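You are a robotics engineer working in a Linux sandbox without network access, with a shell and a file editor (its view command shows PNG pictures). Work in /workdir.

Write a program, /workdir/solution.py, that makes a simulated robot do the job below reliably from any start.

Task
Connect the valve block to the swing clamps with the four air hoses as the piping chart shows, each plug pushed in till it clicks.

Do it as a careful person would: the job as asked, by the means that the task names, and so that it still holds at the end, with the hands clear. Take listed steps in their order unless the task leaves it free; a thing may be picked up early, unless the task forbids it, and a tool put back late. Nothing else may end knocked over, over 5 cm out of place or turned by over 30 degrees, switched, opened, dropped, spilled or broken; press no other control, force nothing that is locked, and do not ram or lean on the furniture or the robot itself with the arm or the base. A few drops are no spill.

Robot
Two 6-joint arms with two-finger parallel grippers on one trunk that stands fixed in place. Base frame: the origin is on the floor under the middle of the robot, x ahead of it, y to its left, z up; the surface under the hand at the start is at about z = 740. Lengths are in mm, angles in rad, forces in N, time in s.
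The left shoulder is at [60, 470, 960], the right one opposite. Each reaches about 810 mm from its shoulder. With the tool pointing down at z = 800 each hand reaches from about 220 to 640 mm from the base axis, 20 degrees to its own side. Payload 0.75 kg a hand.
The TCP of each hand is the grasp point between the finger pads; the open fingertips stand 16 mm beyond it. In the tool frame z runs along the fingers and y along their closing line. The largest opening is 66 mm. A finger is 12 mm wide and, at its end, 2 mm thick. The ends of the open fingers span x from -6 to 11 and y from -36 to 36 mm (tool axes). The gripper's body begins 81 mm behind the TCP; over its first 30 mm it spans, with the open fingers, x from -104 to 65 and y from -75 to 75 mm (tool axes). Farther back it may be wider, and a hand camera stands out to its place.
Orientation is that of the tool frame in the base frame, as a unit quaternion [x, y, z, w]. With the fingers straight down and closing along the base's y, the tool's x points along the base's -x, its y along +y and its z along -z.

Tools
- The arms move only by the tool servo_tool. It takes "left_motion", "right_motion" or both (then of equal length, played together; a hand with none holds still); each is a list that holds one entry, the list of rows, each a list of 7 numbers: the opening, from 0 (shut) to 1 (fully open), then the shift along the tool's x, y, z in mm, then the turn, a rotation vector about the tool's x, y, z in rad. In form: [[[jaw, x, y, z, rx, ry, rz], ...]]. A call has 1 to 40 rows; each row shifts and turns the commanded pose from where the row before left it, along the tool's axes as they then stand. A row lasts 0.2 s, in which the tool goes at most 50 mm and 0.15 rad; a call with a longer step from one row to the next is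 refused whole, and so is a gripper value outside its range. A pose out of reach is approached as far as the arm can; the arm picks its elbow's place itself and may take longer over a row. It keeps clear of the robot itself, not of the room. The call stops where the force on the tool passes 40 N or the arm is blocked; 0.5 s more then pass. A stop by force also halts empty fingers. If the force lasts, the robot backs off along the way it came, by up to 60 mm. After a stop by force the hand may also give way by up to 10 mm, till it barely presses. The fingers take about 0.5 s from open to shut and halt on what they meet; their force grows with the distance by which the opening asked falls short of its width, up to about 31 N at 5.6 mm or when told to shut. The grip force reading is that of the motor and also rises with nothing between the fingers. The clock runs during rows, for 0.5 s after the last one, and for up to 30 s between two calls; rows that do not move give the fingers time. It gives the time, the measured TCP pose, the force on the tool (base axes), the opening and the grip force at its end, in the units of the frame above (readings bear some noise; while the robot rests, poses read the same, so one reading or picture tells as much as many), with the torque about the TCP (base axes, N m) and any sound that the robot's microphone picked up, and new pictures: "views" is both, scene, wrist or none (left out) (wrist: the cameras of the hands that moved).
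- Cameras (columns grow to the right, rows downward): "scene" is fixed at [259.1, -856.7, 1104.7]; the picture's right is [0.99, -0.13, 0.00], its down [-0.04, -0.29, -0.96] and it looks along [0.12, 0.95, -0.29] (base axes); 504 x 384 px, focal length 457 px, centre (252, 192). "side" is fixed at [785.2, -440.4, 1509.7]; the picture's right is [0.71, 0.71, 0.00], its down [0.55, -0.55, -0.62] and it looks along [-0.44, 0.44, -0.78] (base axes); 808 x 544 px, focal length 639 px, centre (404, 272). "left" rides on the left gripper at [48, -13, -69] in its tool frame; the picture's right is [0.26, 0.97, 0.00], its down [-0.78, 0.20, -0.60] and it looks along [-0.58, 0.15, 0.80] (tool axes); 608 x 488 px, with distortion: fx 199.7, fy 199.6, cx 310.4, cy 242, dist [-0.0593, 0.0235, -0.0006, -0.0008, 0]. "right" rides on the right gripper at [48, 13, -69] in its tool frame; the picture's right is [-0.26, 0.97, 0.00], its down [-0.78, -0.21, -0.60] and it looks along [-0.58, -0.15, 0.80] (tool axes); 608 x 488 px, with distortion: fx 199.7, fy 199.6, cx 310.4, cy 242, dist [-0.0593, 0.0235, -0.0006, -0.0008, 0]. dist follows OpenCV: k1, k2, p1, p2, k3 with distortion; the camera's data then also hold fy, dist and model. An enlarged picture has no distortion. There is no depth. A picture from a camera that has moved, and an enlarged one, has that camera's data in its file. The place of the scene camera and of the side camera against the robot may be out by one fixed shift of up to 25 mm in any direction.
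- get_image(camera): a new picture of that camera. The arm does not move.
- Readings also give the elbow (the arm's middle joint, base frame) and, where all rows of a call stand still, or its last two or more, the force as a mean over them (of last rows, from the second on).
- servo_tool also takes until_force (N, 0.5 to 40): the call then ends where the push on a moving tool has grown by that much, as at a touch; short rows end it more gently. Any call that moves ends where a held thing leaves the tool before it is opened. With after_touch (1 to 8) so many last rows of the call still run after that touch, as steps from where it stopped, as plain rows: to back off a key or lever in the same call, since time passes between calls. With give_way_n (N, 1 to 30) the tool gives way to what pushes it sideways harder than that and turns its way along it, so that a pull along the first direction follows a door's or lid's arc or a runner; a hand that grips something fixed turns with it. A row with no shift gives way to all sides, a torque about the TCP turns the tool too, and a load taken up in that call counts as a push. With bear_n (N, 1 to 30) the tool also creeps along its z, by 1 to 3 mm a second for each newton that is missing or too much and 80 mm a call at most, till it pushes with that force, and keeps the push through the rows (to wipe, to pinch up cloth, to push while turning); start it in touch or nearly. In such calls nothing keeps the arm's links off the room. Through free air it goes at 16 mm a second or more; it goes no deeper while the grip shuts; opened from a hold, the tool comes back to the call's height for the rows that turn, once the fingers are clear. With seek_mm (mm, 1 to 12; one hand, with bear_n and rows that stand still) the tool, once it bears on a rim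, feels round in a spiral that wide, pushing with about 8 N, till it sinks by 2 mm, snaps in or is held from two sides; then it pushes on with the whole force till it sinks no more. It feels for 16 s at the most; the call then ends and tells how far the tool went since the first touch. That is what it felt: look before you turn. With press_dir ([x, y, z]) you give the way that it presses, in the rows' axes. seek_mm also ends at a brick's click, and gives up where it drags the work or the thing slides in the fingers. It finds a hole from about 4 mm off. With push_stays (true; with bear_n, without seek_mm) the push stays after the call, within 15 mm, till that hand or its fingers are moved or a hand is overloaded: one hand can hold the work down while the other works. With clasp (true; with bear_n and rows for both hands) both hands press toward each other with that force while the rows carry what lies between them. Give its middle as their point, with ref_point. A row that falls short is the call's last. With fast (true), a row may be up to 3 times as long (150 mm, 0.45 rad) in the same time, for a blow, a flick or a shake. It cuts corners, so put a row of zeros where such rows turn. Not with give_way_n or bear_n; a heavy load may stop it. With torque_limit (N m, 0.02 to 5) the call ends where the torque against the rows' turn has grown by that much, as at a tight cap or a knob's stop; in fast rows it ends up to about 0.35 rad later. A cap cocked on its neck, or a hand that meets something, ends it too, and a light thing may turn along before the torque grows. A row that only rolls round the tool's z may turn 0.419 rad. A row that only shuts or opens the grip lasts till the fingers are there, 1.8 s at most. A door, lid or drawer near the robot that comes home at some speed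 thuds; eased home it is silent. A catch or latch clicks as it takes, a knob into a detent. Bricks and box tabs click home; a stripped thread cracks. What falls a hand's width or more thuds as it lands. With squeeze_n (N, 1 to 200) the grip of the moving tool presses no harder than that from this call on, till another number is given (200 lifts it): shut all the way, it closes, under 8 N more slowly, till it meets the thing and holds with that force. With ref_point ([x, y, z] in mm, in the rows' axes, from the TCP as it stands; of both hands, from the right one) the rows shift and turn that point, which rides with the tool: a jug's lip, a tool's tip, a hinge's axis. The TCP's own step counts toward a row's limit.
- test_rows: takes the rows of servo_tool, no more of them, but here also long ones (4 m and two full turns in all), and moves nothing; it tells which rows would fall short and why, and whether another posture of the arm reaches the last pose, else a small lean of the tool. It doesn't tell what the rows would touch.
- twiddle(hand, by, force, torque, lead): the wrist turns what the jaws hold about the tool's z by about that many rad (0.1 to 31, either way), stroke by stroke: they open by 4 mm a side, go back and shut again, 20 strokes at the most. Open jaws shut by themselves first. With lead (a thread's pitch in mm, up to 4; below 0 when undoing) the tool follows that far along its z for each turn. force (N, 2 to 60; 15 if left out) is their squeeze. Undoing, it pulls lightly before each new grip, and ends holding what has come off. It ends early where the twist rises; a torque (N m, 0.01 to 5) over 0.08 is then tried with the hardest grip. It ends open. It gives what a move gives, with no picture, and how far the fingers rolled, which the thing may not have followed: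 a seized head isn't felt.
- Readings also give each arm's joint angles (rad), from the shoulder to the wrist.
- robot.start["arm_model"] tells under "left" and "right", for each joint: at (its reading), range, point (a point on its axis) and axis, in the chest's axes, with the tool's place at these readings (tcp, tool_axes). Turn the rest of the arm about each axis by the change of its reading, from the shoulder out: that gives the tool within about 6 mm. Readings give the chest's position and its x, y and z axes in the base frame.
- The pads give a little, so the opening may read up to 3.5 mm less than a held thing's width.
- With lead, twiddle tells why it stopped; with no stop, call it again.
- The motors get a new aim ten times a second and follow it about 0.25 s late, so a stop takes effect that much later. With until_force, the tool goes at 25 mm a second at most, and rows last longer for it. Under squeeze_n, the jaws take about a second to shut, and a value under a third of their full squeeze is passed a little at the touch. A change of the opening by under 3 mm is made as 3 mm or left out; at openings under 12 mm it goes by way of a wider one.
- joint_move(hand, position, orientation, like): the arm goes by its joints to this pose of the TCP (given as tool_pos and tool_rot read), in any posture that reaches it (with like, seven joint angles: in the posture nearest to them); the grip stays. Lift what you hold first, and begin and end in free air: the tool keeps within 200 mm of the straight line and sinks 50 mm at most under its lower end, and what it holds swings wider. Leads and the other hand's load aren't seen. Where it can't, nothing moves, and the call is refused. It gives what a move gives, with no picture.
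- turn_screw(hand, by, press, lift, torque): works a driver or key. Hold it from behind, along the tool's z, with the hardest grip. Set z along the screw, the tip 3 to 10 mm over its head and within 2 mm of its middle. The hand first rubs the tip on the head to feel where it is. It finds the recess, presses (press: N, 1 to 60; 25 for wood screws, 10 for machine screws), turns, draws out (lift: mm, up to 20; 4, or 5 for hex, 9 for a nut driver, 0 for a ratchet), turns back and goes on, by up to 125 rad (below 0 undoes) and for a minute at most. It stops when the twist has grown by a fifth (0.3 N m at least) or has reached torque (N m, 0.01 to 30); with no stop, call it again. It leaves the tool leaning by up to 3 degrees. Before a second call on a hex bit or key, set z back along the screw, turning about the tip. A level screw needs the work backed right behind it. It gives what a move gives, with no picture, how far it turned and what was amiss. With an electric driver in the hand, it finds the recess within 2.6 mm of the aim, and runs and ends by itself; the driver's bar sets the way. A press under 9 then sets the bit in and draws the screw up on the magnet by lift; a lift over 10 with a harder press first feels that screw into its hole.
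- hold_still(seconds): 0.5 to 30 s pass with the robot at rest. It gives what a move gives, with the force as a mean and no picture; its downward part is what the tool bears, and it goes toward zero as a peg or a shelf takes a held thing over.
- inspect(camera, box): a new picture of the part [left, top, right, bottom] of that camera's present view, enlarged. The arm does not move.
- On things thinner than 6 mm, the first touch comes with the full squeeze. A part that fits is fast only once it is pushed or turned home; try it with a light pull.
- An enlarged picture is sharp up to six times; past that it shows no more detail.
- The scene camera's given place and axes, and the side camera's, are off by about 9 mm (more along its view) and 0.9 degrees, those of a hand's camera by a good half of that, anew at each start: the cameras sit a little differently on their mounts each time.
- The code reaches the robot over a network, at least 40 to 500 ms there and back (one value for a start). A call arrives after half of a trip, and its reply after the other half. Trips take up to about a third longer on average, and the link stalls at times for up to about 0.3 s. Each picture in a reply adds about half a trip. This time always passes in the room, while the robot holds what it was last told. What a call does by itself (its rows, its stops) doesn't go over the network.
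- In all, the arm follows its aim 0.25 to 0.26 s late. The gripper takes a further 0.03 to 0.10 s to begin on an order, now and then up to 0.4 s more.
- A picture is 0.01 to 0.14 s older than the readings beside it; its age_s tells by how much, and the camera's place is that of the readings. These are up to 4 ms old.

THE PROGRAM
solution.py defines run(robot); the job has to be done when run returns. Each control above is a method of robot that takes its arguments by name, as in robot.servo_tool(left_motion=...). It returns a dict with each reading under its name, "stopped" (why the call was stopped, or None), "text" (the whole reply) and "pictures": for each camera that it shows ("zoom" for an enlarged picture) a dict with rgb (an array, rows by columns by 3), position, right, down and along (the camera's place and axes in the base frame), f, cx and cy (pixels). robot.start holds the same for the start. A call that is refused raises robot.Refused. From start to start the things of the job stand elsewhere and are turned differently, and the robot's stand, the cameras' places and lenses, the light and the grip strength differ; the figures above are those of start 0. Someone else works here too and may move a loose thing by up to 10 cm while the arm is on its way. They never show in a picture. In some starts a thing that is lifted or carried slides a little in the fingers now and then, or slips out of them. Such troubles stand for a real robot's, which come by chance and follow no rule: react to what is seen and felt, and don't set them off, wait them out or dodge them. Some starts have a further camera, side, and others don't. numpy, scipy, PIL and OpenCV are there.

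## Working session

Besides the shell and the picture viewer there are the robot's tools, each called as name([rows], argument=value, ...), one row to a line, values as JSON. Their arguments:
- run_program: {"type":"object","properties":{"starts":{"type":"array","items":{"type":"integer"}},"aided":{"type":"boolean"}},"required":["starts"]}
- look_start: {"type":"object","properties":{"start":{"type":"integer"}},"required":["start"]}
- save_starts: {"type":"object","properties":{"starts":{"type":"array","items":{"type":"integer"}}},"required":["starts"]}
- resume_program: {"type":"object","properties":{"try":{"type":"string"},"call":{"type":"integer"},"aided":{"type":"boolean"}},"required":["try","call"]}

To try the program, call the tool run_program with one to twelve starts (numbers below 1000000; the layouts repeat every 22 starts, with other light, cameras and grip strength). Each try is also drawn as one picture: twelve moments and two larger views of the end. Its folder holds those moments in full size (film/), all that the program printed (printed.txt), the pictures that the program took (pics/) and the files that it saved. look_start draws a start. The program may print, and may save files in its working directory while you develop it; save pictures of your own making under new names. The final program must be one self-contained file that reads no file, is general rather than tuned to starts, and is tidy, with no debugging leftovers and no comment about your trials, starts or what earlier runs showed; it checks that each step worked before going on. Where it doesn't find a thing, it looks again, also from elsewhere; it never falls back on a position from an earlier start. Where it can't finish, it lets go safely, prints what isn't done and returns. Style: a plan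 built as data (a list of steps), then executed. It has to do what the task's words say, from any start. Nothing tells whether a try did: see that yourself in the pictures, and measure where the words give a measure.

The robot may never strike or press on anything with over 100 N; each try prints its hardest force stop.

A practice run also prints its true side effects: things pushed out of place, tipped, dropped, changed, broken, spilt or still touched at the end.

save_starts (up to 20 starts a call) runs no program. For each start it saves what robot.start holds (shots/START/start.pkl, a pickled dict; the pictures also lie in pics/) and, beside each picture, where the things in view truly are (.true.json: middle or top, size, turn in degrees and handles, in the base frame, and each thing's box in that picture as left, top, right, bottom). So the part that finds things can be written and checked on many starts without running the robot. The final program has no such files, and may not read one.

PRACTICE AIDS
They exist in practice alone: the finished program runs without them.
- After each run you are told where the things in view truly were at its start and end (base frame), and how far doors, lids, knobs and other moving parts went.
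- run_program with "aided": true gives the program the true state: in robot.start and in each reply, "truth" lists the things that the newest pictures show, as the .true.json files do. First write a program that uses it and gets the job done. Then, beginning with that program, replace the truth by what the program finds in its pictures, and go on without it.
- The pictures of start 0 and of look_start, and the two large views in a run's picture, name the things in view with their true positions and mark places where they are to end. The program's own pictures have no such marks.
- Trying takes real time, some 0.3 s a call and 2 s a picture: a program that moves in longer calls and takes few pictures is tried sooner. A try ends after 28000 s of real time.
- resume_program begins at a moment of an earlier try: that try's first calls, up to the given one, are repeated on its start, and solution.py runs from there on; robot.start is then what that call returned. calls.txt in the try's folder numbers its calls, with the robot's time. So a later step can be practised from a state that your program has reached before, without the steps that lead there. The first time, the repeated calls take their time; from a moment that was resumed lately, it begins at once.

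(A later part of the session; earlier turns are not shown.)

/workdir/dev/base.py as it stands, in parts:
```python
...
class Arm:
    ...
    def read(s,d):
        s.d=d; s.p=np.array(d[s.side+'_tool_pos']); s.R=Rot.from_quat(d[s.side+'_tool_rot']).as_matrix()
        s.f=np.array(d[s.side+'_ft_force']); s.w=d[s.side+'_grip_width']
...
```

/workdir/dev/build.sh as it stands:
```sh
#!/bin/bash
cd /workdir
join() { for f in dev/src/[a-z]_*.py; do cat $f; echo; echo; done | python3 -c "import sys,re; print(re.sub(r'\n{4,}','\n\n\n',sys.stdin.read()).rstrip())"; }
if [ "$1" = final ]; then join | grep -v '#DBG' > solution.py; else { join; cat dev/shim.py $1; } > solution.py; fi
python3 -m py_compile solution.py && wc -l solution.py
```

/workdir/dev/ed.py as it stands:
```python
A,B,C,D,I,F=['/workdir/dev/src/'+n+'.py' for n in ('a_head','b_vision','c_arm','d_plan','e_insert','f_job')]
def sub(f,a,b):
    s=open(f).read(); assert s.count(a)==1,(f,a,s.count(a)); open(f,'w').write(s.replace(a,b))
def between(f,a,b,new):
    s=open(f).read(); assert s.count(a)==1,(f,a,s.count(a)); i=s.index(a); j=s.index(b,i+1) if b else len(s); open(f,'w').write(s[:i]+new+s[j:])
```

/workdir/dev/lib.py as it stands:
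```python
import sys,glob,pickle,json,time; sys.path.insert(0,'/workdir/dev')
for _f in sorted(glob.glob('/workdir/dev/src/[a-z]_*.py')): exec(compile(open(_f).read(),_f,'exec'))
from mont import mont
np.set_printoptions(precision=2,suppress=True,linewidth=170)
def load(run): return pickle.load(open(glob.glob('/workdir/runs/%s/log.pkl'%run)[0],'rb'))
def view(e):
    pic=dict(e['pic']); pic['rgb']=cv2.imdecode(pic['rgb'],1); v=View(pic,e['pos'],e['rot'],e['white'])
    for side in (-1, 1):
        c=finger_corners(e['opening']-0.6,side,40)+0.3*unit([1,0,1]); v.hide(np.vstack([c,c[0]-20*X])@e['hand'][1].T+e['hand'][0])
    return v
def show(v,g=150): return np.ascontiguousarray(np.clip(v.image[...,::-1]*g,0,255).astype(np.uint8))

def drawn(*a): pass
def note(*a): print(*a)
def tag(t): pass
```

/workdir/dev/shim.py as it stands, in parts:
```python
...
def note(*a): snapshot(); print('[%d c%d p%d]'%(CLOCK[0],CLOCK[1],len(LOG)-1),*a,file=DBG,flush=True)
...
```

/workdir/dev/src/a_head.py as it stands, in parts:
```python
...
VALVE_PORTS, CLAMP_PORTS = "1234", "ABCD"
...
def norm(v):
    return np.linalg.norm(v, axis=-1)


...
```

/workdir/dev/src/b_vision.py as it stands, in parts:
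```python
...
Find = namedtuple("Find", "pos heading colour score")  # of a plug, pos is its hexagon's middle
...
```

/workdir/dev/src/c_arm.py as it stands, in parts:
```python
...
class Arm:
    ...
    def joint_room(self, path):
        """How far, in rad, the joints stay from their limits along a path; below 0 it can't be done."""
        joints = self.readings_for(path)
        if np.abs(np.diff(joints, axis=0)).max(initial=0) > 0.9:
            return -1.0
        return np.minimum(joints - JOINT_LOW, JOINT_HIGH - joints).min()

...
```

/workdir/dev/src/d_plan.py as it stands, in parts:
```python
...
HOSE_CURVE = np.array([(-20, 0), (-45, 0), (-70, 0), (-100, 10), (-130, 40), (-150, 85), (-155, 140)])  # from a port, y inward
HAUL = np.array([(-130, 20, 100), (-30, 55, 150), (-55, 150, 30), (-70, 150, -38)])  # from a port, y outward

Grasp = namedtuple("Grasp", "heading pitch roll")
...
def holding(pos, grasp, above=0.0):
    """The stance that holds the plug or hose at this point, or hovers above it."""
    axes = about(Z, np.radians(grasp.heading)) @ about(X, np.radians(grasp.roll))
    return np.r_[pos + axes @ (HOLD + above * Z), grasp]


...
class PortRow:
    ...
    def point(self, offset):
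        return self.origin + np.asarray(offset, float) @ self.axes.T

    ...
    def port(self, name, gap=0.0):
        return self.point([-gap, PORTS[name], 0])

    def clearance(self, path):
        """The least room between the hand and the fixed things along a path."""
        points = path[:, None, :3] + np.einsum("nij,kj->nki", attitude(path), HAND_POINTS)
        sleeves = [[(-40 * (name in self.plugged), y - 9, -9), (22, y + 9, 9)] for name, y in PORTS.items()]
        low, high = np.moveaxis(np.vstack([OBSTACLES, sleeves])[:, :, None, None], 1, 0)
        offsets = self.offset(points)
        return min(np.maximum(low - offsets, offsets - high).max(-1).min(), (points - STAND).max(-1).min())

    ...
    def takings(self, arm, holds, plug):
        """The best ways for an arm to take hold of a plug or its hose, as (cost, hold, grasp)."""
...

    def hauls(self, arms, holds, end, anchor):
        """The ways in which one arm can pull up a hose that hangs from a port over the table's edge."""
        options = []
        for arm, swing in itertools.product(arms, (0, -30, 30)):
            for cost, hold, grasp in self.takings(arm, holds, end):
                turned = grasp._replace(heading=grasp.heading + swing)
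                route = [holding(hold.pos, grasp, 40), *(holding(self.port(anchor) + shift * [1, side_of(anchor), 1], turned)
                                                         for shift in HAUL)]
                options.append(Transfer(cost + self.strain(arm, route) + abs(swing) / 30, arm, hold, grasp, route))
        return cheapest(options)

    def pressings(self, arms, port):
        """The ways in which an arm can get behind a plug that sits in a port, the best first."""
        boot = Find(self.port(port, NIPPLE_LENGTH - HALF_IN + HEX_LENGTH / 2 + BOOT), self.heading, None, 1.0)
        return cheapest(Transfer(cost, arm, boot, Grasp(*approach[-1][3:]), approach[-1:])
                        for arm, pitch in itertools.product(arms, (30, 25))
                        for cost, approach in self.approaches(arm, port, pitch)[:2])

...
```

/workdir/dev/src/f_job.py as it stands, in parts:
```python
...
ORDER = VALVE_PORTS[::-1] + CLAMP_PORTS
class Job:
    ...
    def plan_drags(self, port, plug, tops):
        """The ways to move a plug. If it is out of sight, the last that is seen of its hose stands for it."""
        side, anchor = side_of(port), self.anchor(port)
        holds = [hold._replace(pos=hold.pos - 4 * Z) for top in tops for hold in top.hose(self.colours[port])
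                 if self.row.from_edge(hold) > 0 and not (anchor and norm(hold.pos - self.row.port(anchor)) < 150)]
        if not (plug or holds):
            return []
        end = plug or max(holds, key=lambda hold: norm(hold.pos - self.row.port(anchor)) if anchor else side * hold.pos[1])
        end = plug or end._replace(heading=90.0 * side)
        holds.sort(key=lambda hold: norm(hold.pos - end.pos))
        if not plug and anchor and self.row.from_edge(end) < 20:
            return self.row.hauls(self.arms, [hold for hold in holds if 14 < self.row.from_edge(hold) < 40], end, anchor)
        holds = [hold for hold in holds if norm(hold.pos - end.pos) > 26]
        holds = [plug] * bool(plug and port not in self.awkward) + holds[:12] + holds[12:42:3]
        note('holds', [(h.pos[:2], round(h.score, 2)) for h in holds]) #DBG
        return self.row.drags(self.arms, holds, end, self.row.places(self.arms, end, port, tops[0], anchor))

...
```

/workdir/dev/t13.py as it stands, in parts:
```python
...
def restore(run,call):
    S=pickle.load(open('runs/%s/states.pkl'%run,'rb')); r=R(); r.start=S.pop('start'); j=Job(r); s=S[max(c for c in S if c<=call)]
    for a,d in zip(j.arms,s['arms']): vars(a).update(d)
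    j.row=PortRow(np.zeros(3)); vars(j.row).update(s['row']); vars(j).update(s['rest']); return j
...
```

```bash
cd /workdir; cat > /tmp/t.py <<'EOF'
exec(open('/workdir/dev/t13.py').read().split("if __name__")[0])
for run in ('046_start27','046_start24','046_start42','038_start14','038_start16'):
  j=restore(run,10000); row=j.row; row.plugged=set('1234'); print(run,row.origin)
  hold=Find(row.point([-232,-46,-42]),0,'blue',1.0)
  for arm in j.arms:
    T=row.takings(arm,[hold],hold)
    T=row.takings(arm,[hold],hold._replace(score=1))
    print(arm.side,[(round(c,1),tuple(g)) for c,h,g in T])
    for c,h,g in T[:2]:
        for swing in (-30,0,30):
            turned=g._replace(heading=g.heading+swing)
            route=[holding(hold.pos,g,40),*(holding(row.port('2')+s,turned) for s in HAUL)]
            print('   ',tuple(g),swing,[(round(arm.joint_room(r[None]),2),round(row.clearance(r[None]))) for r in route])
EOF
python3 /tmp/t.py | sed 's/np\.[a-z0-9]*//g; s/((/(/g;s/), (\([0-9-]\)/ \1/g' | cut -c1-250
```

```text
046_start27 [546.67  83.06 784.77]
left [(0.3 180, 20, 0) 0.8 0, 0, 0) 0.8 180, 0, 0) 2.6 215, 20, 0) 3.1 35, 0, 0) 3.1 145, 0, 0) 3.1 215, 0, 0) 3.7 215, 40, 0))]
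    (180, 20, 0) -30 [(0.3), 48 -0.45), 72 -0.45), -4 -0.04), -2 0.08), -15)]
    (180, 20, 0) 0 [(0.3), 48 -0.45), 64 -0.45), -4 0.11), -9 0.14), 6)]
    (180, 20, 0) 30 [(0.3), 48 0.2), 73 -0.45), -4 0.31), 0 0.25), 12)]
    (0, 0, 0) -30 [(0.48), 50 0.02), 86 -0.45), 45 -0.27), 38 -0.25), 14)]
    (0, 0, 0) 0 [(0.48), 50 0.38), 88 -0.45), 53 0.26), 44 0.28), 14)]
    (0, 0, 0) 30 [(0.48), 50 0.36), 86 -0.45), 45 0.49), 56 0.41), 14)]
right [(2.0 0, 0, 0) 2.6 -180, 0, 0) 3.7 0, 0, 14) 3.7 -180, 0, -14) 4.0 -215, 20, 0) 4.0 35, 0, 0) 4.5 -215, 0, 0) 4.7 -35, 0, 0))]
    (0, 0, 0) -30 [(0.22), 50 -0.45), 86 -0.45), 45 -0.45), 38 -0.45), 14)]
    (0, 0, 0) 0 [(0.22), 50 -0.45), 88 -0.45), 53 -0.45), 44 -0.45), 14)]
    (0, 0, 0) 30 [(0.22), 50 -0.45), 86 -0.45), 45 -0.45), 56 -0.45), 14)]
    (-180, 0, 0) -30 [(0.2), 50 -0.45), 86 -0.45), 40 -0.45), 43 -0.45), 14)]
    (-180, 0, 0) 0 [(0.2), 50 -0.45), 86 -0.45), 40 -0.45), 42 -0.45), 14)]
    (-180, 0, 0) 30 [(0.2), 50 -0.45), 86 -0.45), 40 -0.45), 44 -0.45), 14)]
046_start24 [490.41  34.23 784.86]
left [(0.8 0, 0, 0) 0.8 180, 0, 0) 0.9 180, 20, 0) 2.6 215, 20, 0) 3.1 -35, 0, 0) 3.1 35, 0, 0) 3.7 215, 40, 0) 3.7 180, 0, 14))]
    (0, 0, 0) -30 [(0.41), 50 0.23), 86 -0.35), 45 -0.05), 37 -0.03), 14)]
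    (0, 0, 0) 0 [(0.41), 50 0.33), 88 -0.45), 53 0.48), 44 0.45), 14)]
    (0, 0, 0) 30 [(0.41), 50 0.31), 86 -0.45), 45 0.53), 56 0.44), 14)]
    (180, 0, 0) -30 [(0.39), 10 0.27), 86 -0.45), 40 0.51), 43 0.42), 14)]
    (180, 0, 0) 0 [(0.39), 10 0.28), 86 -0.45), 40 0.52), 41 0.43), 14)]
    (180, 0, 0) 30 [(0.39), 10 0.31), 86 -0.45), 40 0.52), 43 0.43), 14)]
right [(0.3 -180, 20, 0) 0.8 0, 0, 0) 0.8 -180, 0, 0) 2.6 -215, 20, 0) 3.1 -35, 0, 0) 3.1 35, 0, 0) 3.7 -215, 40, 0) 3.7 -180, 0, -14))]
    (-180, 20, 0) -30 [(0.31), 41 -0.01), 72 -0.46), -4 -0.46), -2 -0.46), -16)]
    (-180, 20, 0) 0 [(0.31), 41 -0.46), 64 -0.46), -4 -0.46), -10 -0.46), 5)]
    (-180, 20, 0) 30 [(0.31), 41 -0.46), 73 -0.46), -4 -0.46), -2 -0.46), 12)]
    (0, 0, 0) -30 [(0.46), 50 0.06), 86 -0.46), 45 -0.46), 37 -0.46), 14)]
    (0, 0, 0) 0 [(0.46), 50 0.09), 88 -0.46), 53 -0.46), 44 -0.46), 14)]
    (0, 0, 0) 30 [(0.46), 50 0.11), 86 -0.46), 45 -0.46), 56 -0.46), 14)]
046_start42 [439.54 135.64 783.96]
left [(1.3 180, 40, 0) 1.5 0, 0, 0) 3.7 215, 40, 0) 4.5 145, 40, 0) 8.6 215, 40, -14) 8.8 145, 40, 14) 12.8 0, 0, 14) 13.9 0, 0, -14))]
    (180, 40, 0) -30 [(0.41), 28 0.08), 37 -0.46), -40 0.3), -39 0.21), -41)]
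    (180, 40, 0) 0 [(0.41), 28 0.35), 31 -0.25), -40 0.37), -44 0.27), -29)]
    (180, 40, 0) 30 [(0.41), 28 0.64), 36 0.35), -40 0.5), -14 0.38), -14)]
    (0, 0, 0) -30 [(0.59), 6 0.27), 86 0.05), 44 -0.09), 36 -0.07), 14)]
    (0, 0, 0) 0 [(0.59), 6 0.79), 88 0.58), 53 0.44), 44 0.44), 14)]
    (0, 0, 0) 30 [(0.59), 6 0.82), 86 0.7), 44 0.6), 56 0.44), 14)]
right [(4.1 0, 0, 0) 5.3 -215, 40, 0) 12.8 0, 0, 14))]
    (0, 0, 0) -30 [(0.17), 6 -0.44), 86 -0.44), 44 -0.44), 36 -0.44), 14)]
    (0, 0, 0) 0 [(0.17), 6 -0.44), 88 -0.44), 53 -0.44), 44 -0.44), 14)]
    (0, 0, 0) 30 [(0.17), 6 -0.44), 86 -0.44), 44 -0.44), 56 -0.44), 14)]
    (-215, 40, 0) -30 [(0.22), 23 0.36), 63 -0.44), 16 -0.44), -13 -0.44), -12)]
    (-215, 40, 0) 0 [(0.22), 23 -0.44), 42 -0.44), -37 -0.44), -33 -0.44), -47)]
    (-215, 40, 0) 30 [(0.22), 23 -0.44), 30 -0.44), -41 -0.44), -46 -0.44), -31)]
038_start14 [538.49 -22.59 784.38]
left [(3.7 0, 0, -14) 3.7 180, 0, 14) 6.1 35, 0, -14) 6.1 215, 0, 14) 6.3 215, 20, 14) 6.7 215, 20, 0) 7.7 145, 0, 14) 8.0 -35, 20, -14))]
    (0, 0, -14) -30 [(0.36), 39 -0.45), 83 -0.45), 32 -0.19), 43 -0.23), 10)]
    (0, 0, -14) 0 [(0.36), 39 0.02), 88 -0.45), 54 0.34), 59 0.3), 10)]
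    (0, 0, -14) 30 [(0.36), 39 0.11), 88 -0.45), 55 0.45), 62 0.36), 10)]
    (180, 0, 14) -30 [(0.34), 45 -0.45), 83 -0.45), 29 0.24), 25 0.21), 10)]
    (180, 0, 14) 0 [(0.34), 45 -0.08), 83 -0.45), 29 0.37), 44 0.3), 10)]
    (180, 0, 14) 30 [(0.34), 45 0.1), 87 -0.45), 42 0.44), 60 0.35), 10)]
right [(0.2 -180, 20, 0) 0.8 0, 0, 0) 0.8 -180, 0, 0) 2.6 -215, 20, 0) 2.8 -145, 20, 0) 3.1 -35, 0, 0) 3.1 -215, 0, 0) 3.1 -145, 0, 0))]
    (-180, 20, 0) -30 [(0.38), 48 0.1), 72 -0.46), -4 -0.46), -1 -0.46), -15)]
    (-180, 20, 0) 0 [(0.38), 48 -0.46), 64 -0.46), -4 -0.46), -9 -0.46), 6)]
    (-180, 20, 0) 30 [(0.38), 48 -0.46), 74 -0.46), -4 -0.46), 1 -0.46), 12)]
    (0, 0, 0) -30 [(0.54), 50 0.26), 86 -0.46), 46 -0.46), 38 -0.46), 14)]
    (0, 0, 0) 0 [(0.54), 50 0.28), 88 -0.46), 53 -0.46), 44 -0.46), 14)]
    (0, 0, 0) 30 [(0.54), 50 0.12), 86 -0.46), 46 -0.46), 55 -0.46), 14)]
038_start16 [498.22 -18.33 784.84]
left [(2.1 0, 0, 0) 2.7 180, 0, 0) 3.3 215, 20, 0) 3.7 180, 0, 14) 4.2 -35, 0, 0) 4.6 215, 0, 0) 4.9 35, 0, 0) 5.4 145, 0, 0))]
    (0, 0, 0) -30 [(0.21), 50 -0.35), 86 -0.43), 45 -0.01), 37 0.01), 14)]
    (0, 0, 0) 0 [(0.21), 50 -0.43), 88 -0.43), 53 0.41), 44 0.33), 14)]
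    (0, 0, 0) 30 [(0.21), 50 -0.43), 86 -0.43), 45 0.4), 56 0.32), 14)]
    (180, 0, 0) -30 [(0.19), 18 -0.43), 86 -0.43), 40 0.38), 42 0.3), 14)]
    (180, 0, 0) 0 [(0.19), 18 -0.43), 86 -0.43), 40 0.38), 41 0.31), 14)]
    (180, 0, 0) 30 [(0.19), 18 -0.43), 86 -0.43), 40 0.39), 42 0.32), 14)]
right [(0.2 -180, 20, 0) 0.8 0, 0, 0) 0.8 -180, 0, 0) 2.4 -180, 40, 0) 2.6 -215, 20, 0) 2.6 -145, 20, 0) 3.1 -35, 0, 0) 3.1 -215, 0, 0))]
    (-180, 20, 0) -30 [(0.44), 48 0.35), 72 -0.46), -4 -0.46), -3 -0.46), -16)]
    (-180, 20, 0) 0 [(0.44), 48 -0.04), 64 -0.46), -4 -0.46), -11 -0.46), 4)]
    (-180, 20, 0) 30 [(0.44), 48 -0.46), 72 -0.46), -4 -0.46), -2 -0.46), 12)]
    (0, 0, 0) -30 [(0.59), 50 0.43), 86 -0.46), 45 -0.46), 37 -0.46), 14)]
    (0, 0, 0) 0 [(0.59), 50 0.45), 88 -0.46), 53 -0.46), 44 -0.46), 14)]
    (0, 0, 0) 30 [(0.59), 50 0.16), 86 -0.46), 45 -0.46), 56 -0.46), 14)]
```

```bash
cd /workdir; cat > /tmp/e.py <<'EOF'
exec(open('/workdir/dev/ed.py').read())
between(D,'''    def hauls''','''    def pressings''','')
sub(D,'''HAUL = np.array([(-130, 20, 100), (-30, 55, 150), (-55, 150, 30), (-70, 150, -38)])  # from a port, y outward
''','')
between(F,'''        if not (plug or holds):''','''        note('holds\'''','''        if not (plug or holds):
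            return []
        end = plug or max(holds, key=lambda hold: side * hold.pos[1])._replace(heading=90.0 * side)
        holds = sorted((hold for hold in holds if norm(hold.pos - end.pos) > 26), key=lambda hold: norm(hold.pos - end.pos))
        holds = [plug] * bool(plug and port not in self.awkward) + holds[:12] + holds[12:42:3]
''')
sub(F,"{1: 'press', 4: 'stage', 5: 'stage'}","{1: 'press', 4: 'stage'}")
sub(F,'''        waiting = [port for port in ORDER if port in ports and port not in self.row.plugged]
''','''        waiting = [port for port in ORDER if port in ports and port not in self.row.plugged and self.setbacks[port] < PATIENCE]
''')
sub(F,'''ORDER = VALVE_PORTS[::-1] + CLAMP_PORTS
''','''ORDER = VALVE_PORTS[::-1] + CLAMP_PORTS
PATIENCE = 12  # a port is given up after so many setbacks
''')
EOF
python3 /tmp/e.py; dev/build.sh
```

```text
1475 solution.py
```

run_program(starts=[38,40,36,39,37,46,64,49])

```text
start 38: the program ran to its end; ended at 680 s after 535 calls; force stops 0; side effects: none; picture: runs/048_start38/film.png
truly, at the start (base frame, mm): red air hose middle [431.0, -127.0, 745.0]; red hose plug middle [382.0, 113.0, 747.0], turned 143.0 degrees; red hose plug middle [470.0, -370.0, 747.0], turned 72.0 degrees; blue air hose middle [278.0, -200.0, 743.0]; blue hose plug middle [297.0, 44.0, 747.0], turned 20.0 degrees; blue hose plug middle [263.0, -446.0, 747.0], turned 45.0 degrees; yellow air hose middle [473.0, -168.0, 745.0]; yellow hose plug middle [510.0, 76.0, 747.0], turned 16.0 degrees; yellow hose plug middle [413.0, -403.0, 747.0], turned -152.0 degrees; green air hose middle [413.0, -237.0, 743.0]; green hose plug middle [466.0, 2.0, 747.0], turned 168.0 degrees; green hose plug middle [377.0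, -480.0, 747.0], turned 173.0 degrees
truly, at the end (base frame, mm): red air hose middle [378.0, -168.0, 762.0]; red hose plug middle [485.0, -15.0, 785.0], turned -89.0 degrees; red hose plug middle [485.0, -290.0, 785.0], turned -89.0 degrees; blue air hose middle [363.0, -158.0, 763.0]; blue hose plug middle [485.0, -55.0, 785.0], turned -81.0 degrees; blue hose plug middle [485.0, -250.0, 785.0], turned -87.0 degrees; yellow air hose middle [382.0, -242.0, 766.0]; yellow hose plug middle [485.0, -95.0, 785.0], turned -85.0 degrees; yellow hose plug middle [485.0, -400.0, 785.0], turned 84.0 degrees; green air hose middle [373.0, -230.0, 765.0]; green hose plug middle [485.0, -135.0, 785.0], turned -91.0 degrees; green hose plug middle [485.0, -360.0, 785.0], turned -87.0 degrees
connect a clamp port: the plug has slipped out of the fingers
All four hoses are connected.

start 40: the program ran to its end; ended at 699 s after 531 calls; force stops 0; side effects: none; picture: runs/048_start40/film.png
truly, at the start (base frame, mm): red air hose middle [447.0, -80.0, 746.0]; red hose plug middle [524.0, 153.0, 747.0], turned 165.0 degrees; red hose plug middle [392.0, -318.0, 747.0], turned -7.0 degrees; blue air hose middle [306.0, -112.0, 743.0]; blue hose plug middle [353.0, 128.0, 747.0], turned 13.0 degrees; blue hose plug middle [263.0, -354.0, 747.0], turned 38.0 degrees; yellow air hose middle [425.0, -101.0, 743.0]; yellow hose plug middle [431.0, 144.0, 747.0], turned 30.0 degrees; yellow hose plug middle [439.0, -345.0, 747.0], turned 152.0 degrees; green air hose middle [341.0, -277.0, 743.0]; green hose plug middle [338.0, -31.0, 747.0], turned 153.0 degrees; green hose plug middle [346.0, -522.0, 747.0], turned 155.0 degrees
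truly, at the end (base frame, mm): red air hose middle [389.0, -154.0, 766.0]; red hose plug middle [485.0, -15.0, 785.0], turned 90.0 degrees; red hose plug middle [485.0, -290.0, 785.0], turned 90.0 degrees; blue air hose middle [391.0, -138.0, 767.0]; blue hose plug middle [485.0, -55.0, 785.0], turned -82.0 degrees; blue hose plug middle [485.0, -250.0, 785.0], turned 90.0 degrees; yellow air hose middle [396.0, -222.0, 765.0]; yellow hose plug middle [485.0, -95.0, 785.0], turned 84.0 degrees; yellow hose plug middle [485.0, -400.0, 785.0], turned -91.0 degrees; green air hose middle [382.0, -248.0, 763.0]; green hose plug middle [485.0, -135.0, 785.0], turned -88.0 degrees; green hose plug middle [485.0, -360.0, 785.0], turned -89.0 degrees
All four hoses are connected.

start 36: the program ran to its end; ended at 1213 s after 775 calls; force stops 0; side effects: none; picture: runs/048_start36/film.png
truly, at the start (base frame, mm): red air hose middle [471.0, -86.0, 743.0]; red hose plug middle [441.0, 158.0, 747.0], turned 61.0 degrees; red hose plug middle [501.0, -330.0, 747.0], turned 41.0 degrees; blue air hose middle [326.0, -210.0, 743.0]; blue hose plug middle [314.0, 34.0, 747.0], turned 27.0 degrees; blue hose plug middle [342.0, -456.0, 747.0], turned 52.0 degrees; yellow air hose middle [459.0, -163.0, 743.0]; yellow hose plug middle [427.0, 80.0, 747.0], turned 56.0 degrees; yellow hose plug middle [495.0, -406.0, 747.0], turned 142.0 degrees; green air hose middle [437.0, -258.0, 743.0]; green hose plug middle [387.0, -17.0, 747.0], turned 164.0 degrees; green hose plug middle [488.0, -498.0, 747.0], turned 166.0 degrees
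truly, at the end (base frame, mm): red air hose middle [425.0, -158.0, 761.0]; red hose plug middle [535.0, -15.0, 785.0], turned -90.0 degrees; red hose plug middle [535.0, -290.0, 785.0], turned -88.0 degrees; blue air hose middle [414.0, -161.0, 762.0]; blue hose plug middle [535.0, -55.0, 785.0], turned -77.0 degrees; blue hose plug middle [535.0, -250.0, 785.0], turned 91.0 degrees; yellow air hose middle [430.0, -248.0, 767.0]; yellow hose plug middle [535.0, -95.0, 785.0], turned -64.0 degrees; yellow hose plug middle [535.0, -400.0, 785.0], turned 90.0 degrees; green air hose middle [416.0, -237.0, 767.0]; green hose plug middle [535.0, -135.0, 785.0], turned 85.0 degrees; green hose plug middle [535.0, -360.0, 785.0], turned -91.0 degrees
connect a valve port: the green plug stays out of reach
connect a clamp port: the plug has slipped out of the fingers
connect a clamp port: the plug is not home in port C
connect a clamp port: the plug is not home in port C
All four hoses are connected.

start 39: the program ran to its end; ended at 605 s after 450 calls; force stops 0; side effects: none; picture: runs/048_start39/film.png
truly, at the start (base frame, mm): red air hose middle [443.0, -175.0, 743.0]; red hose plug middle [477.0, 68.0, 747.0], turned 28.0 degrees; red hose plug middle [408.0, -418.0, 747.0], turned 29.0 degrees; blue air hose middle [272.0, -119.0, 743.0]; blue hose plug middle [264.0, 126.0, 747.0], turned 26.0 degrees; blue hose plug middle [284.0, -365.0, 747.0], turned 51.0 degrees; yellow air hose middle [436.0, -44.0, 744.0]; yellow hose plug middle [453.0, 201.0, 747.0], turned 75.0 degrees; yellow hose plug middle [429.0, -289.0, 747.0], turned -89.0 degrees; green air hose middle [356.0, -90.0, 743.0]; green hose plug middle [378.0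, 155.0, 747.0], turned 147.0 degrees; green hose plug middle [335.0, -334.0, 747.0], turned 149.0 degrees
truly, at the end (base frame, mm): red air hose middle [376.0, -58.0, 761.0]; red hose plug middle [485.0, 85.0, 785.0], turned 90.0 degrees; red hose plug middle [485.0, -190.0, 785.0], turned 69.0 degrees; blue air hose middle [363.0, -57.0, 764.0]; blue hose plug middle [485.0, 45.0, 785.0], turned -61.0 degrees; blue hose plug middle [485.0, -150.0, 785.0], turned 47.0 degrees; yellow air hose middle [381.0, -145.0, 762.0]; yellow hose plug middle [485.0, 5.0, 785.0], turned -85.0 degrees; yellow hose plug middle [485.0, -300.0, 785.0], turned 78.0 degrees; green air hose middle [368.0, -140.0, 763.0]; green hose plug middle [485.0, -35.0, 785.0], turned -88.0 degrees; green hose plug middle [485.0, -260.0, 785.0], turned 87.0 degrees
connect a valve port: the fingers did not close on the hose alone
connect a valve port: the fingers did not close on the hose alone
All four hoses are connected.

start 37: the program ran to its end; ended at 674 s after 548 calls; force stops 2, the hardest at 40 N; side effects: none; picture: runs/048_start37/film.png
truly, at the start (base frame, mm): red air hose middle [347.0, 0.0, 745.0]; red hose plug middle [384.0, 240.0, 747.0], turned 151.0 degrees; red hose plug middle [332.0, -240.0, 747.0], turned 139.0 degrees; blue air hose middle [232.0, -131.0, 743.0]; blue hose plug middle [219.0, 113.0, 747.0], turned 27.0 degrees; blue hose plug middle [250.0, -377.0, 747.0], turned 52.0 degrees; yellow air hose middle [376.0, -91.0, 745.0]; yellow hose plug middle [341.0, 150.0, 747.0], turned 7.0 degrees; yellow hose plug middle [402.0, -330.0, 747.0], turned 24.0 degrees; green air hose middle [396.0, -74.0, 743.0]; green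 hose plug middle [436.0, 168.0, 747.0], turned 169.0 degrees; green hose plug middle [358.0, -316.0, 747.0], turned 173.0 degrees; piping chart middle [686.0, 35.0, 873.0], turned -80.0 degrees
truly, at the end (base frame, mm): red air hose middle [328.0, -14.0, 761.0]; red hose plug middle [435.0, 135.0, 785.0], turned -80.0 degrees; red hose plug middle [435.0, -140.0, 785.0], turned -122.0 degrees; blue air hose middle [323.0, -36.0, 767.0]; blue hose plug middle [435.0, 95.0, 785.0], turned -89.0 degrees; blue hose plug middle [435.0, -100.0, 785.0], turned -89.0 degrees; yellow air hose middle [331.0, -88.0, 764.0]; yellow hose plug middle [435.0, 55.0, 785.0], turned -85.0 degrees; yellow hose plug middle [435.0, -250.0, 785.0], turned -92.0 degrees; green air hose middle [325.0, -85.0, 765.0]; green hose plug middle [435.0, 15.0, 785.0], turned -83.0 degrees; green hose plug middle [435.0, -210.0, 785.0], turned -55.0 degrees; ramp shoe middle [380.0, -660.0, 759.0], turned 90.0 degrees; flat shoe middle [480.0, -660.0, 759.0], turned -86.0 degrees; flat shoe middle [380.0, -750.0, 759.0], turned -96.0 degrees; ramp shoe middle [480.0, -750.0, 759.0], turned -80.0 degrees
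connect a clamp port: the right arm was stopped on its way
connect a clamp port: the fingers did not close on the plug alone
connect a clamp port: the fingers did not close on the hose alone
All four hoses are connected.

start 46: the program ran to its end; ended at 942 s after 791 calls; force stops 0; side effects: none; picture: runs/048_start46/film.png
truly, at the start (base frame, mm): red air hose middle [387.0, -65.0, 744.0]; red hose plug middle [402.0, 180.0, 747.0], turned 78.0 degrees; red hose plug middle [367.0, -310.0, 747.0], turned -95.0 degrees; blue air hose middle [307.0, -239.0, 743.0]; blue hose plug middle [266.0, 2.0, 747.0], turned 34.0 degrees; blue hose plug middle [351.0, -481.0, 747.0], turned 59.0 degrees; yellow air hose middle [470.0, -25.0, 743.0]; yellow hose plug middle [468.0, 221.0, 747.0], turned 49.0 degrees; yellow hose plug middle [476.0, -270.0, 747.0], turned 135.0 degrees; green air hose middle [374.0, -224.0, 743.0]; green hose plug middle [314.0, 13.0, 747.0], turned -165.0 degrees; green hose plug middle [436.0, -460.0, 747.0], turned -152.0 degrees
truly, at the end (base frame, mm): red air hose middle [375.0, -112.0, 764.0]; red hose plug middle [485.0, 35.0, 785.0], turned 72.0 degrees; red hose plug middle [485.0, -240.0, 785.0], turned -100.0 degrees; blue air hose middle [369.0, -122.0, 764.0]; blue hose plug middle [485.0, -5.0, 785.0], turned -88.0 degrees; blue hose plug middle [485.0, -200.0, 785.0], turned 172.0 degrees; yellow air hose middle [387.0, -185.0, 760.0]; yellow hose plug middle [485.0, -45.0, 785.0], turned 89.0 degrees; yellow hose plug middle [485.0, -349.0, 785.0], turned 88.0 degrees; green air hose middle [377.0, -167.0, 766.0]; green hose plug middle [485.0, -85.0, 785.0], turned 54.0 degrees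; green hose plug middle [485.0, -310.0, 785.0], turned 89.0 degrees; ramp shoe middle [430.0, -760.0, 759.0], turned 90.0 degrees
connect a clamp port: the right arm was stopped on its way
connect a clamp port: the green plug is no longer where it was
connect a clamp port: the green hose can't be reached
make good a clamp port: the green plug is no longer where it was
All four hoses are connected.

start 64: the program ran to its end; ended at 627 s after 492 calls; force stops 1, the hardest at 40 N; side effects: none; picture: runs/048_start64/film.png
truly, at the start (base frame, mm): red air hose middle [308.0, 22.0, 743.0]; red hose plug middle [302.0, 264.0, 747.0], turned -30.0 degrees; red hose plug middle [307.0, -221.0, 747.0], turned 7.0 degrees; blue air hose middle [223.0, 16.0, 743.0]; blue hose plug middle [212.0, 261.0, 747.0], turned 27.0 degrees; blue hose plug middle [238.0, -230.0, 747.0], turned 52.0 degrees; yellow air hose middle [376.0, 11.0, 743.0]; yellow hose plug middle [343.0, 255.0, 747.0], turned 56.0 degrees; yellow hose plug middle [413.0, -231.0, 747.0], turned 145.0 degrees; green air hose middle [355.0, -79.0, 744.0]; green hose plug middle [282.0, 155.0, 747.0], turned -139.0 degrees; green hose plug middle [393.0, -318.0, 747.0], turned 36.0 degrees; piping chart middle [719.0, 57.0, 873.0], turned -78.0 degrees
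truly, at the end (base frame, mm): red air hose middle [329.0, -17.0, 763.0]; red hose plug middle [435.0, 135.0, 785.0], turned -74.0 degrees; red hose plug middle [435.0, -140.0, 785.0], turned 92.0 degrees; blue air hose middle [313.0, -1.0, 765.0]; blue hose plug middle [435.0, 95.0, 785.0], turned -90.0 degrees; blue hose plug middle [435.0, -100.0, 785.0], turned -89.0 degrees; yellow air hose middle [332.0, -91.0, 766.0]; yellow hose plug middle [435.0, 55.0, 785.0], turned -70.0 degrees; yellow hose plug middle [435.0, -250.0, 785.0], turned 89.0 degrees; green air hose middle [327.0, -106.0, 767.0]; green hose plug middle [435.0, 15.0, 785.0], turned -5.0 degrees; green hose plug middle [435.0, -210.0, 785.0], turned 85.0 degrees; ramp shoe middle [380.0, -660.0, 759.0], turned 90.0 degrees; flat shoe middle [480.0, -660.0, 759.0], turned -86.0 degrees; flat shoe middle [380.0, -750.0, 759.0], turned -96.0 degrees; ramp shoe middle [480.0, -750.0, 759.0], turned -80.0 degrees
connect a clamp port: the plug has slipped out of the fingers
All four hoses are connected.

start 49: the program ran to its end; ended at 511 s after 435 calls; force stops 0; side effects: none; picture: runs/048_start49/film.png
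truly, at the start (base frame, mm): red air hose middle [418.0, 6.0, 745.0]; red hose plug middle [354.0, 236.0, 747.0], turned -61.0 degrees; red hose plug middle [441.0, -236.0, 747.0], turned 41.0 degrees; blue air hose middle [321.0, -63.0, 743.0]; blue hose plug middle [327.0, 182.0, 747.0], turned 23.0 degrees; blue hose plug middle [320.0, -309.0, 747.0], turned 48.0 degrees; yellow air hose middle [538.0, 12.0, 743.0]; yellow hose plug middle [576.0, 255.0, 747.0], turned 65.0 degrees; yellow hose plug middle [511.0, -232.0, 747.0], turned 96.0 degrees; green air hose middle [388.0, -6.0, 743.0]; green hose plug middle [412.0, 237.0, 747.0], turned 147.0 degrees; green hose plug middle [375.0, -251.0, 747.0], turned 169.0 degrees
truly, at the end (base frame, mm): red air hose middle [423.0, -58.0, 771.0]; red hose plug middle [535.0, 85.0, 785.0], turned -85.0 degrees; red hose plug middle [535.0, -190.0, 785.0], turned -67.0 degrees; blue air hose middle [418.0, -77.0, 763.0]; blue hose plug middle [535.0, 45.0, 785.0], turned -88.0 degrees; blue hose plug middle [535.0, -150.0, 785.0], turned -86.0 degrees; yellow air hose middle [431.0, -143.0, 768.0]; yellow hose plug middle [535.0, 5.0, 785.0], turned 89.0 degrees; yellow hose plug middle [535.0, -300.0, 785.0], turned 84.0 degrees; green air hose middle [419.0, -129.0, 765.0]; green hose plug middle [535.0, -35.0, 785.0], turned 91.0 degrees; green hose plug middle [535.0, -260.0, 785.0], turned 75.0 degrees
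All four hoses are connected.
```

```bash
cd /workdir; python3 dev/sum.py 048 x | cut -c1-420
```

```text
## 048_start36
   2 blue c66 p17 *l 4.7 h272 p20 r0 w14.4/0.1 r 0.2 h44 p30 r0 w14.4/1.2 in8.1 F18,0,-1,0,0 pull0.2 ok
   4 green c133 p33 *l 26.4 h284 p20 r0 w14.4/0.5 *l 26.1 h284 p20 r0 w14.4/0.2 *l 4.1 h100 p20 r0 w14.4/1.2 -> c206 p51 port the green plug stays out of reach
   4 green c211 p52 *l 3.6 h56 p20 r0 w14.4/1.1 r 0.0 h32 p30 r0 w14.4/1.5 in5.3 F20,0,4,0,0 pull0.3 ok
   3 yellow c280 p68 *l 3.6 h276 p20 r0 w14.4/1.1 *l 2.4 h56 p20 r0 w14.4/0.8 r 0.1 h32 p30 r0 w14.4/1.1 in5.5 F20,0,4,0,0 pull-0.0 ok
   A blue c417 p100 r 0.6 h-84 p35 r0 w14.4/2.1 in4.6 | started A c455 p108 PRESS r 0.2 h-0 p30.0 r-10.0 w9.6 F22,0,4,0,0 pull0.1 ok
   B red c483 p113 r 2.5 h-56 p40 r0 w14.4/2.5 in5.2 !stopped in row 3 (right hand): the held thing left the to F20,0,0,0,-3 -> c519 p121 port the plug has slipped out of the fingers
   started B c522 p121 PRESS r 1.8 h-0 p25.0 r-10.0 w9.6 F22,0,4,0,0 pull0.0 ok
   clear C for D c550 p126 *r 6.0 h-28 p20 r0 w14.4/0.3 | D yellow c573 p132 r 0.7 h-36 p30 r0 w14.4/1.2 in7.4 F18,0,-1,0,0 pull0.2 ok
   C green c614 p142 r 0.7 h-60 p30 r0 w14.4/1.5 in3.1 in1.3 in12.1 | started C c667 p152 PRESS r 0.6 h-0 p30.0 r-20.0 w0.0 -> c692 p158 C
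    -> c692 p158 port the plug is not home in port C
   started C c694 p158 PRESS r 0.6 h-0 p25.0 r-20.0 w0.0 -> c719 p164 C
    -> c719 p164 port the plug is not home in port C
## 048_start37
   4 green c112 p28 *l 9.1 h260 p0 r14 w12.8/0.8 l 0.8 h88 p30 r0 w14.3/0.8 in8.5 F20,0,-1,0,0 pull0.0 ok
   C green c355 p86 *r 16.7 h-78 p20 r0 w3.7/4.4 *r 18.4 h-84 p20 r0 w3.3/7.8 !stopped in row 3 (right hand): the held thing left the to -> c390 p94 port the right arm was stopped on its way
   C green c397 p95 r 0.0 h-60 p30 r0 !stopped in row 4 (right hand): the force on the tool pass w0.0/15. -> c414 p99 port the fingers did not close on the plug alone
   C green c420 p100 *r 5.3 h-240 p20 r0 !stopped in row 1 (right hand): the force on the tool pass w9.7/4.1 -> c433 p103 port the fingers did not close on the hose alone
    -> c488 p116 C
## 048_start38
   secure A c61 p16 *r 6.3 h-96 p40 r0 w3.1/8.8 | 4 green c83 p21 *l 8.1 h264 p20 r14 w13.9/2.3 r 0.0 h32 p30 r0 w14.2/-0.7 in4.8 F20,0,0,0,3 pull-0.0 ok
   3 yellow c152 p37 *l 9.9 h260 p20 r14 w12.5/2.3 r 0.8 h36 p35 r0 w14.4/2.9 in4.8 F20,0,-1,0,0 pull0.2 ok
   2 blue c222 p53 *l 5.3 h276 p20 r0 w14.4/0.5 r 0.6 h44 p35 r0 w14.4/2.4 in4.9 F20,0,-1,0,0 pull0.2 ok
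   A blue c336 p79 r 1.7 h-60 p30 r-10 w12.5/6.3 in4.9 !stopped in row 3 (right hand): the held thing left the to F20,0,-1,0,0 -> c370 p87 port the plug has slipped out of the fingers
   started A c373 p87 PRESS r 0.2 h-1 p30.0 r-10.0 w9.6 F22,0,-1,0,0 pull0.2 ok
## 048_start39
   1 red c106 p26 *l 14.5 h72 p0 r-14 w0.0/9.3 -> c119 p29 port the fingers did not close on the hose alone
   1 red c125 p30 *l 17.4 h78 p0 r-14 w0.0/9.9 -> c138 p33 port the fingers did not close on the hose alone
## 048_start40
   secure A c55 p14 *r 3.5 h-100 p40 r0 w14.4/2.5 | 4 green c81 p20 *l 5.4 h268 p20 r0 w14.4/0.4 r 0.1 h40 p30 r0 w14.4/0.4 in7.5 F20,0,0,0,3 pull0.2 ok
   3 yellow c152 p36 *l 5.5 h268 p20 r0 w14.4/-0.2 r 0.6 h48 p35 r0 w14.4/2. in7.8 F20,0,-1,0,0 pull0.2 ok
   clear B for C c357 p84 *r 8.5 h-68 p20 r0 w13.7/-1. | C green c380 p90 r 8.0 h-48 p25 r-20 w12.6/6.4 in5.3 | started C c416 p98 PRESS r 0.6 h-1 p25.0 r-20.0 w9.6 F18,0,-1,0,0 pull0.2 ok
## 048_start46
   2 blue c60 p15 *l 5.2 h100 p0 r0 w14.3/-1.2 l 1.3 h96 p30 r0 w14.3/1.7 in7.4 F20,0,-1,0,0 pull0.2 ok
   4 green c170 p41 *l 4.1 h276 p20 r0 w14.3/0.1 *l 5.7 h56 p20 r0 w14.3/-0.2 r 0.8 h40 p35 r0 w14.3/0.6 in5.5 F20,0,-1,0,0 pull0.1 ok
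   B red c349 p83 r 0.3 h-88 p30 r0 w14.7/2.6 in5.3 | started B c386 p91 PRESS r 0.1 h-0 p25.0 r0.0 w9.4 F22,0,-1,0,0 pull0.2 ok
   C green c490 p116 *r 20.6 h-132 p20 r0 w3.8/8.7 !None pop *r 12.0 h-17 p20 r0 w3.5/6.8 !afresh False [ 32.6 -37.5   3.9  -4.4   2.5  -0.3] -> c530 p125 port the right arm was stopped on its way
    !afresh False [-28.4  27.2  -8.    3.5  -1.3   0.2] | C green c538 p126 r 0.2 h-20 p30 r0 -> c544 p127 port the green plug is no longer where it was
   C green c550 p128 -> c550 p128 port the green hose can't be reached
    -> c561 p131 A
    -> c561 p131 C
    -> c572 p134 4
   started A c615 p144 PRESS r 0.0 h-0 p25.0 r0.0 w9.4 | C green c660 p155 r 0.2 h-20 p30 r0 -> c668 p156 clamp port the green plug is no longer where it was
   C green c694 p163 *r 14.2 h-210 p20 r0 w3.8/9.3 r 0.2 h-4 p30 r0 w14.3/5.4 in7.6 F20,0,-1,0,0 pull0.2 ok
## 048_start49
   secure A c61 p16 *r 1.9 h-92 p20 r0 w14.4/1. | 2 blue c85 p22 l 0.4 h88 p30 r0 w14.4/1.1 in8.1 F18,0,-1,0,0 pull0.1 ok
## 048_start64
   2 blue c66 p17 *l 11.6 h143 p40 r0 w3.4/5.5 l 1.5 h152 p30 r10 w13.9/2.2 in5.2 F20,0,-1,0,0 pull0.0 ok
   A blue c264 p63 *r 9.3 h-126 p40 r0 w3.7/5. r 0.0 h-112 p30 r0 w14.3/1.1 in5.3 F20,0,4,0,0 pull0.1 ok
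   B red c333 p78 r 0.1 h-64 p30 r0 w14.3/6. in5.9 !stopped in row 4 (right hand): the force on the tool pass F20,0,-1,0,0 -> c367 p86 port the plug has slipped out of the fingers
   started B c370 p86 PRESS r 0.1 h0 p30.0 r0.0 w9.5 F22,0,4,0,0 pull0.2 ok
```

```bash
cd /workdir; wc -l dev/src/*; cat dev/build.sh; cat dev/src/a_head.py
```

```text
  120 dev/src/a_head.py
  359 dev/src/b_vision.py
  181 dev/src/c_arm.py
  186 dev/src/d_plan.py
  120 dev/src/e_insert.py
  450 dev/src/f_job.py
 1416 total
#!/bin/bash
cd /workdir
join() { for f in dev/src/[a-z]_*.py; do cat $f; echo; echo; done | python3 -c "import sys,re; print(re.sub(r'\n{4,}','\n\n\n',sys.stdin.read()).rstrip())"; }
if [ "$1" = final ]; then join | grep -v '#DBG' > solution.py; else { join; cat dev/shim.py $1; } > solution.py; fi
python3 -m py_compile solution.py && wc -l solution.py
"""Connect a valve block to two swing clamps with four air hoses, as the piping chart shows.

Lengths are in mm and forces in N. A stance is a hand pose as [x, y, z, heading, pitch, roll]:
the point between the fingertips, then three angles in degrees. At heading 0 the camera side of
the hand faces ahead, pitch leans the hand back from the vertical, and roll leans it sideways.
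"""
import itertools
from collections import Counter, namedtuple
from functools import partial

import cv2
import numpy as np
from scipy.optimize import least_squares
from scipy.spatial.transform import Rotation

X, Y, Z = np.eye(3)

# The parts
TABLE = 740.0
PORT_HEIGHT, TABLE_EDGE = 45.0, -255.0  # the table's front edge is given from the ports
PORTS = dict(zip("1234ABCD", (0.0, -40.0, -80.0, -120.0, -232.0, -272.0, -342.0, -382.0)))
VALVE_PORTS, CLAMP_PORTS = "1234", "ABCD"
BORE_RADIUS, FACE_RADIUS, COLLAR_RADIUS, COLLAR_LENGTH = 4.2, 8.5, 9.15, 11.0
COLOURS = ("red", "yellow", "green", "blue")
HEX_RADIUS, HEX_LENGTH, NIPPLE_LENGTH = 8.08, 24.0, 15.0
LYING = TABLE + 7.0
HOSE_SPAN = 400.0  # how far from its port the other end of a hose may be taken
CHART_BAR, CHART_RING = 5.65, 0.44  # length of a coloured bar and radius of a ring, in row spacings
# What stands round the ports, as boxes measured from port 1: plates, bodies, their tops, chart, table
OBSTACLES = np.array([[(10, -432, -60), (150, 50, -33)], [(18, -408, -60), (150, 30, 30)],
                      [(26, -408, -60), (150, 30, 67)], [(95, -560, -60), (400, 180, 230)],
                      [(-900, -900, -200), (900, 900, -56)]])

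# The hands
FULL_OPENING = 66.0
FINGERTIP = np.array([2.2, 0.0, 16.0])
JOINT_LOW = np.array([-3.0, -3.0, 0.45, -2.92, 0.2, -2.92])
JOINT_HIGH = np.array([3.0, -0.19, 2.3, 2.92, 2.1, 2.92])
JOINT_STIFFNESS = np.array([70.0, 190.0, 170.0, 80.0, 80.0, 10.0]) * 1000
JOINT_PLAY = np.array([5.5, 11.5, 6.5, 1.5, 1.5, 2.5]) / 1000
SWING_TORQUE = 8200.0  # N mm; a little more and the robot takes the arm to be blocked
STAND = np.array([176.0, np.inf, 852.0])  # the robot's own stand reaches up to this corner
JOINT_DOUBT = np.radians([1.0, 1.0, 1.0, 2.5, 2.0, 2.5])


class Setback(Exception):
    """An action did not work out; the step it belongs to may be tried again."""


# ---------------------------------------------------------------- geometry

def norm(v):
    return np.linalg.norm(v, axis=-1)


def unit(v):
    return np.asarray(v, float) / norm(v)[..., None]


def ramp(x, zero, one):
    return np.clip((x - zero) / (one - zero), 0, 1)


def lattice(*axes):
    return np.stack(np.meshgrid(*axes, indexing="ij"), -1)


def box_around(centre, half):
    return centre + lattice(*[(-1, 1)] * 3).reshape(-1, 3) * half


def turn(rotvec):
    return Rotation.from_rotvec(rotvec).as_matrix()


def about(axis, angle):
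    return turn(np.multiply.outer(angle, axis))


def rotvec_of(rot):
    return Rotation.from_matrix(rot).as_rotvec()


def wrapped(degrees):
    return (degrees + 180) % 360 - 180


def crossing(a, b):
    """The angle between two lines with these headings."""
    return wrapped(2 * (a - b)) / 2


def heading_of(direction):
    return np.degrees(np.arctan2(direction[1], direction[0]))


def attitude(stance):
    """The tool's axes in a stance, or in each of several."""
    angles = np.asarray(stance, float)[..., [3, 5, 4]] * [1, 1, -1]
    return Rotation.from_euler("ZXY", angles, degrees=True).as_matrix() * [1, -1, -1]


def stance_of(pos, rot, near_heading):
    heading, roll, pitch = Rotation.from_matrix(rot * [1, -1, -1]).as_euler("ZXY", degrees=True)
    return np.r_[pos, near_heading + wrapped(heading - near_heading), -pitch, roll]


def shifted(stance, shift):
    return stance + np.r_[shift, 0, 0, 0]


def trace(stances, step=40.0, swing=7.0):
    """Closely spaced stances along straight lines through the given ones, the first left out."""
    parts = []
    for a, b in zip(stances, stances[1:]):
        count = int(max(norm(b[:3] - a[:3]) / step, norm(b[3:] - a[3:]) / swing)) + 1
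        parts.append(np.linspace(a, b, count + 1)[1:])
    return np.vstack(parts)
```

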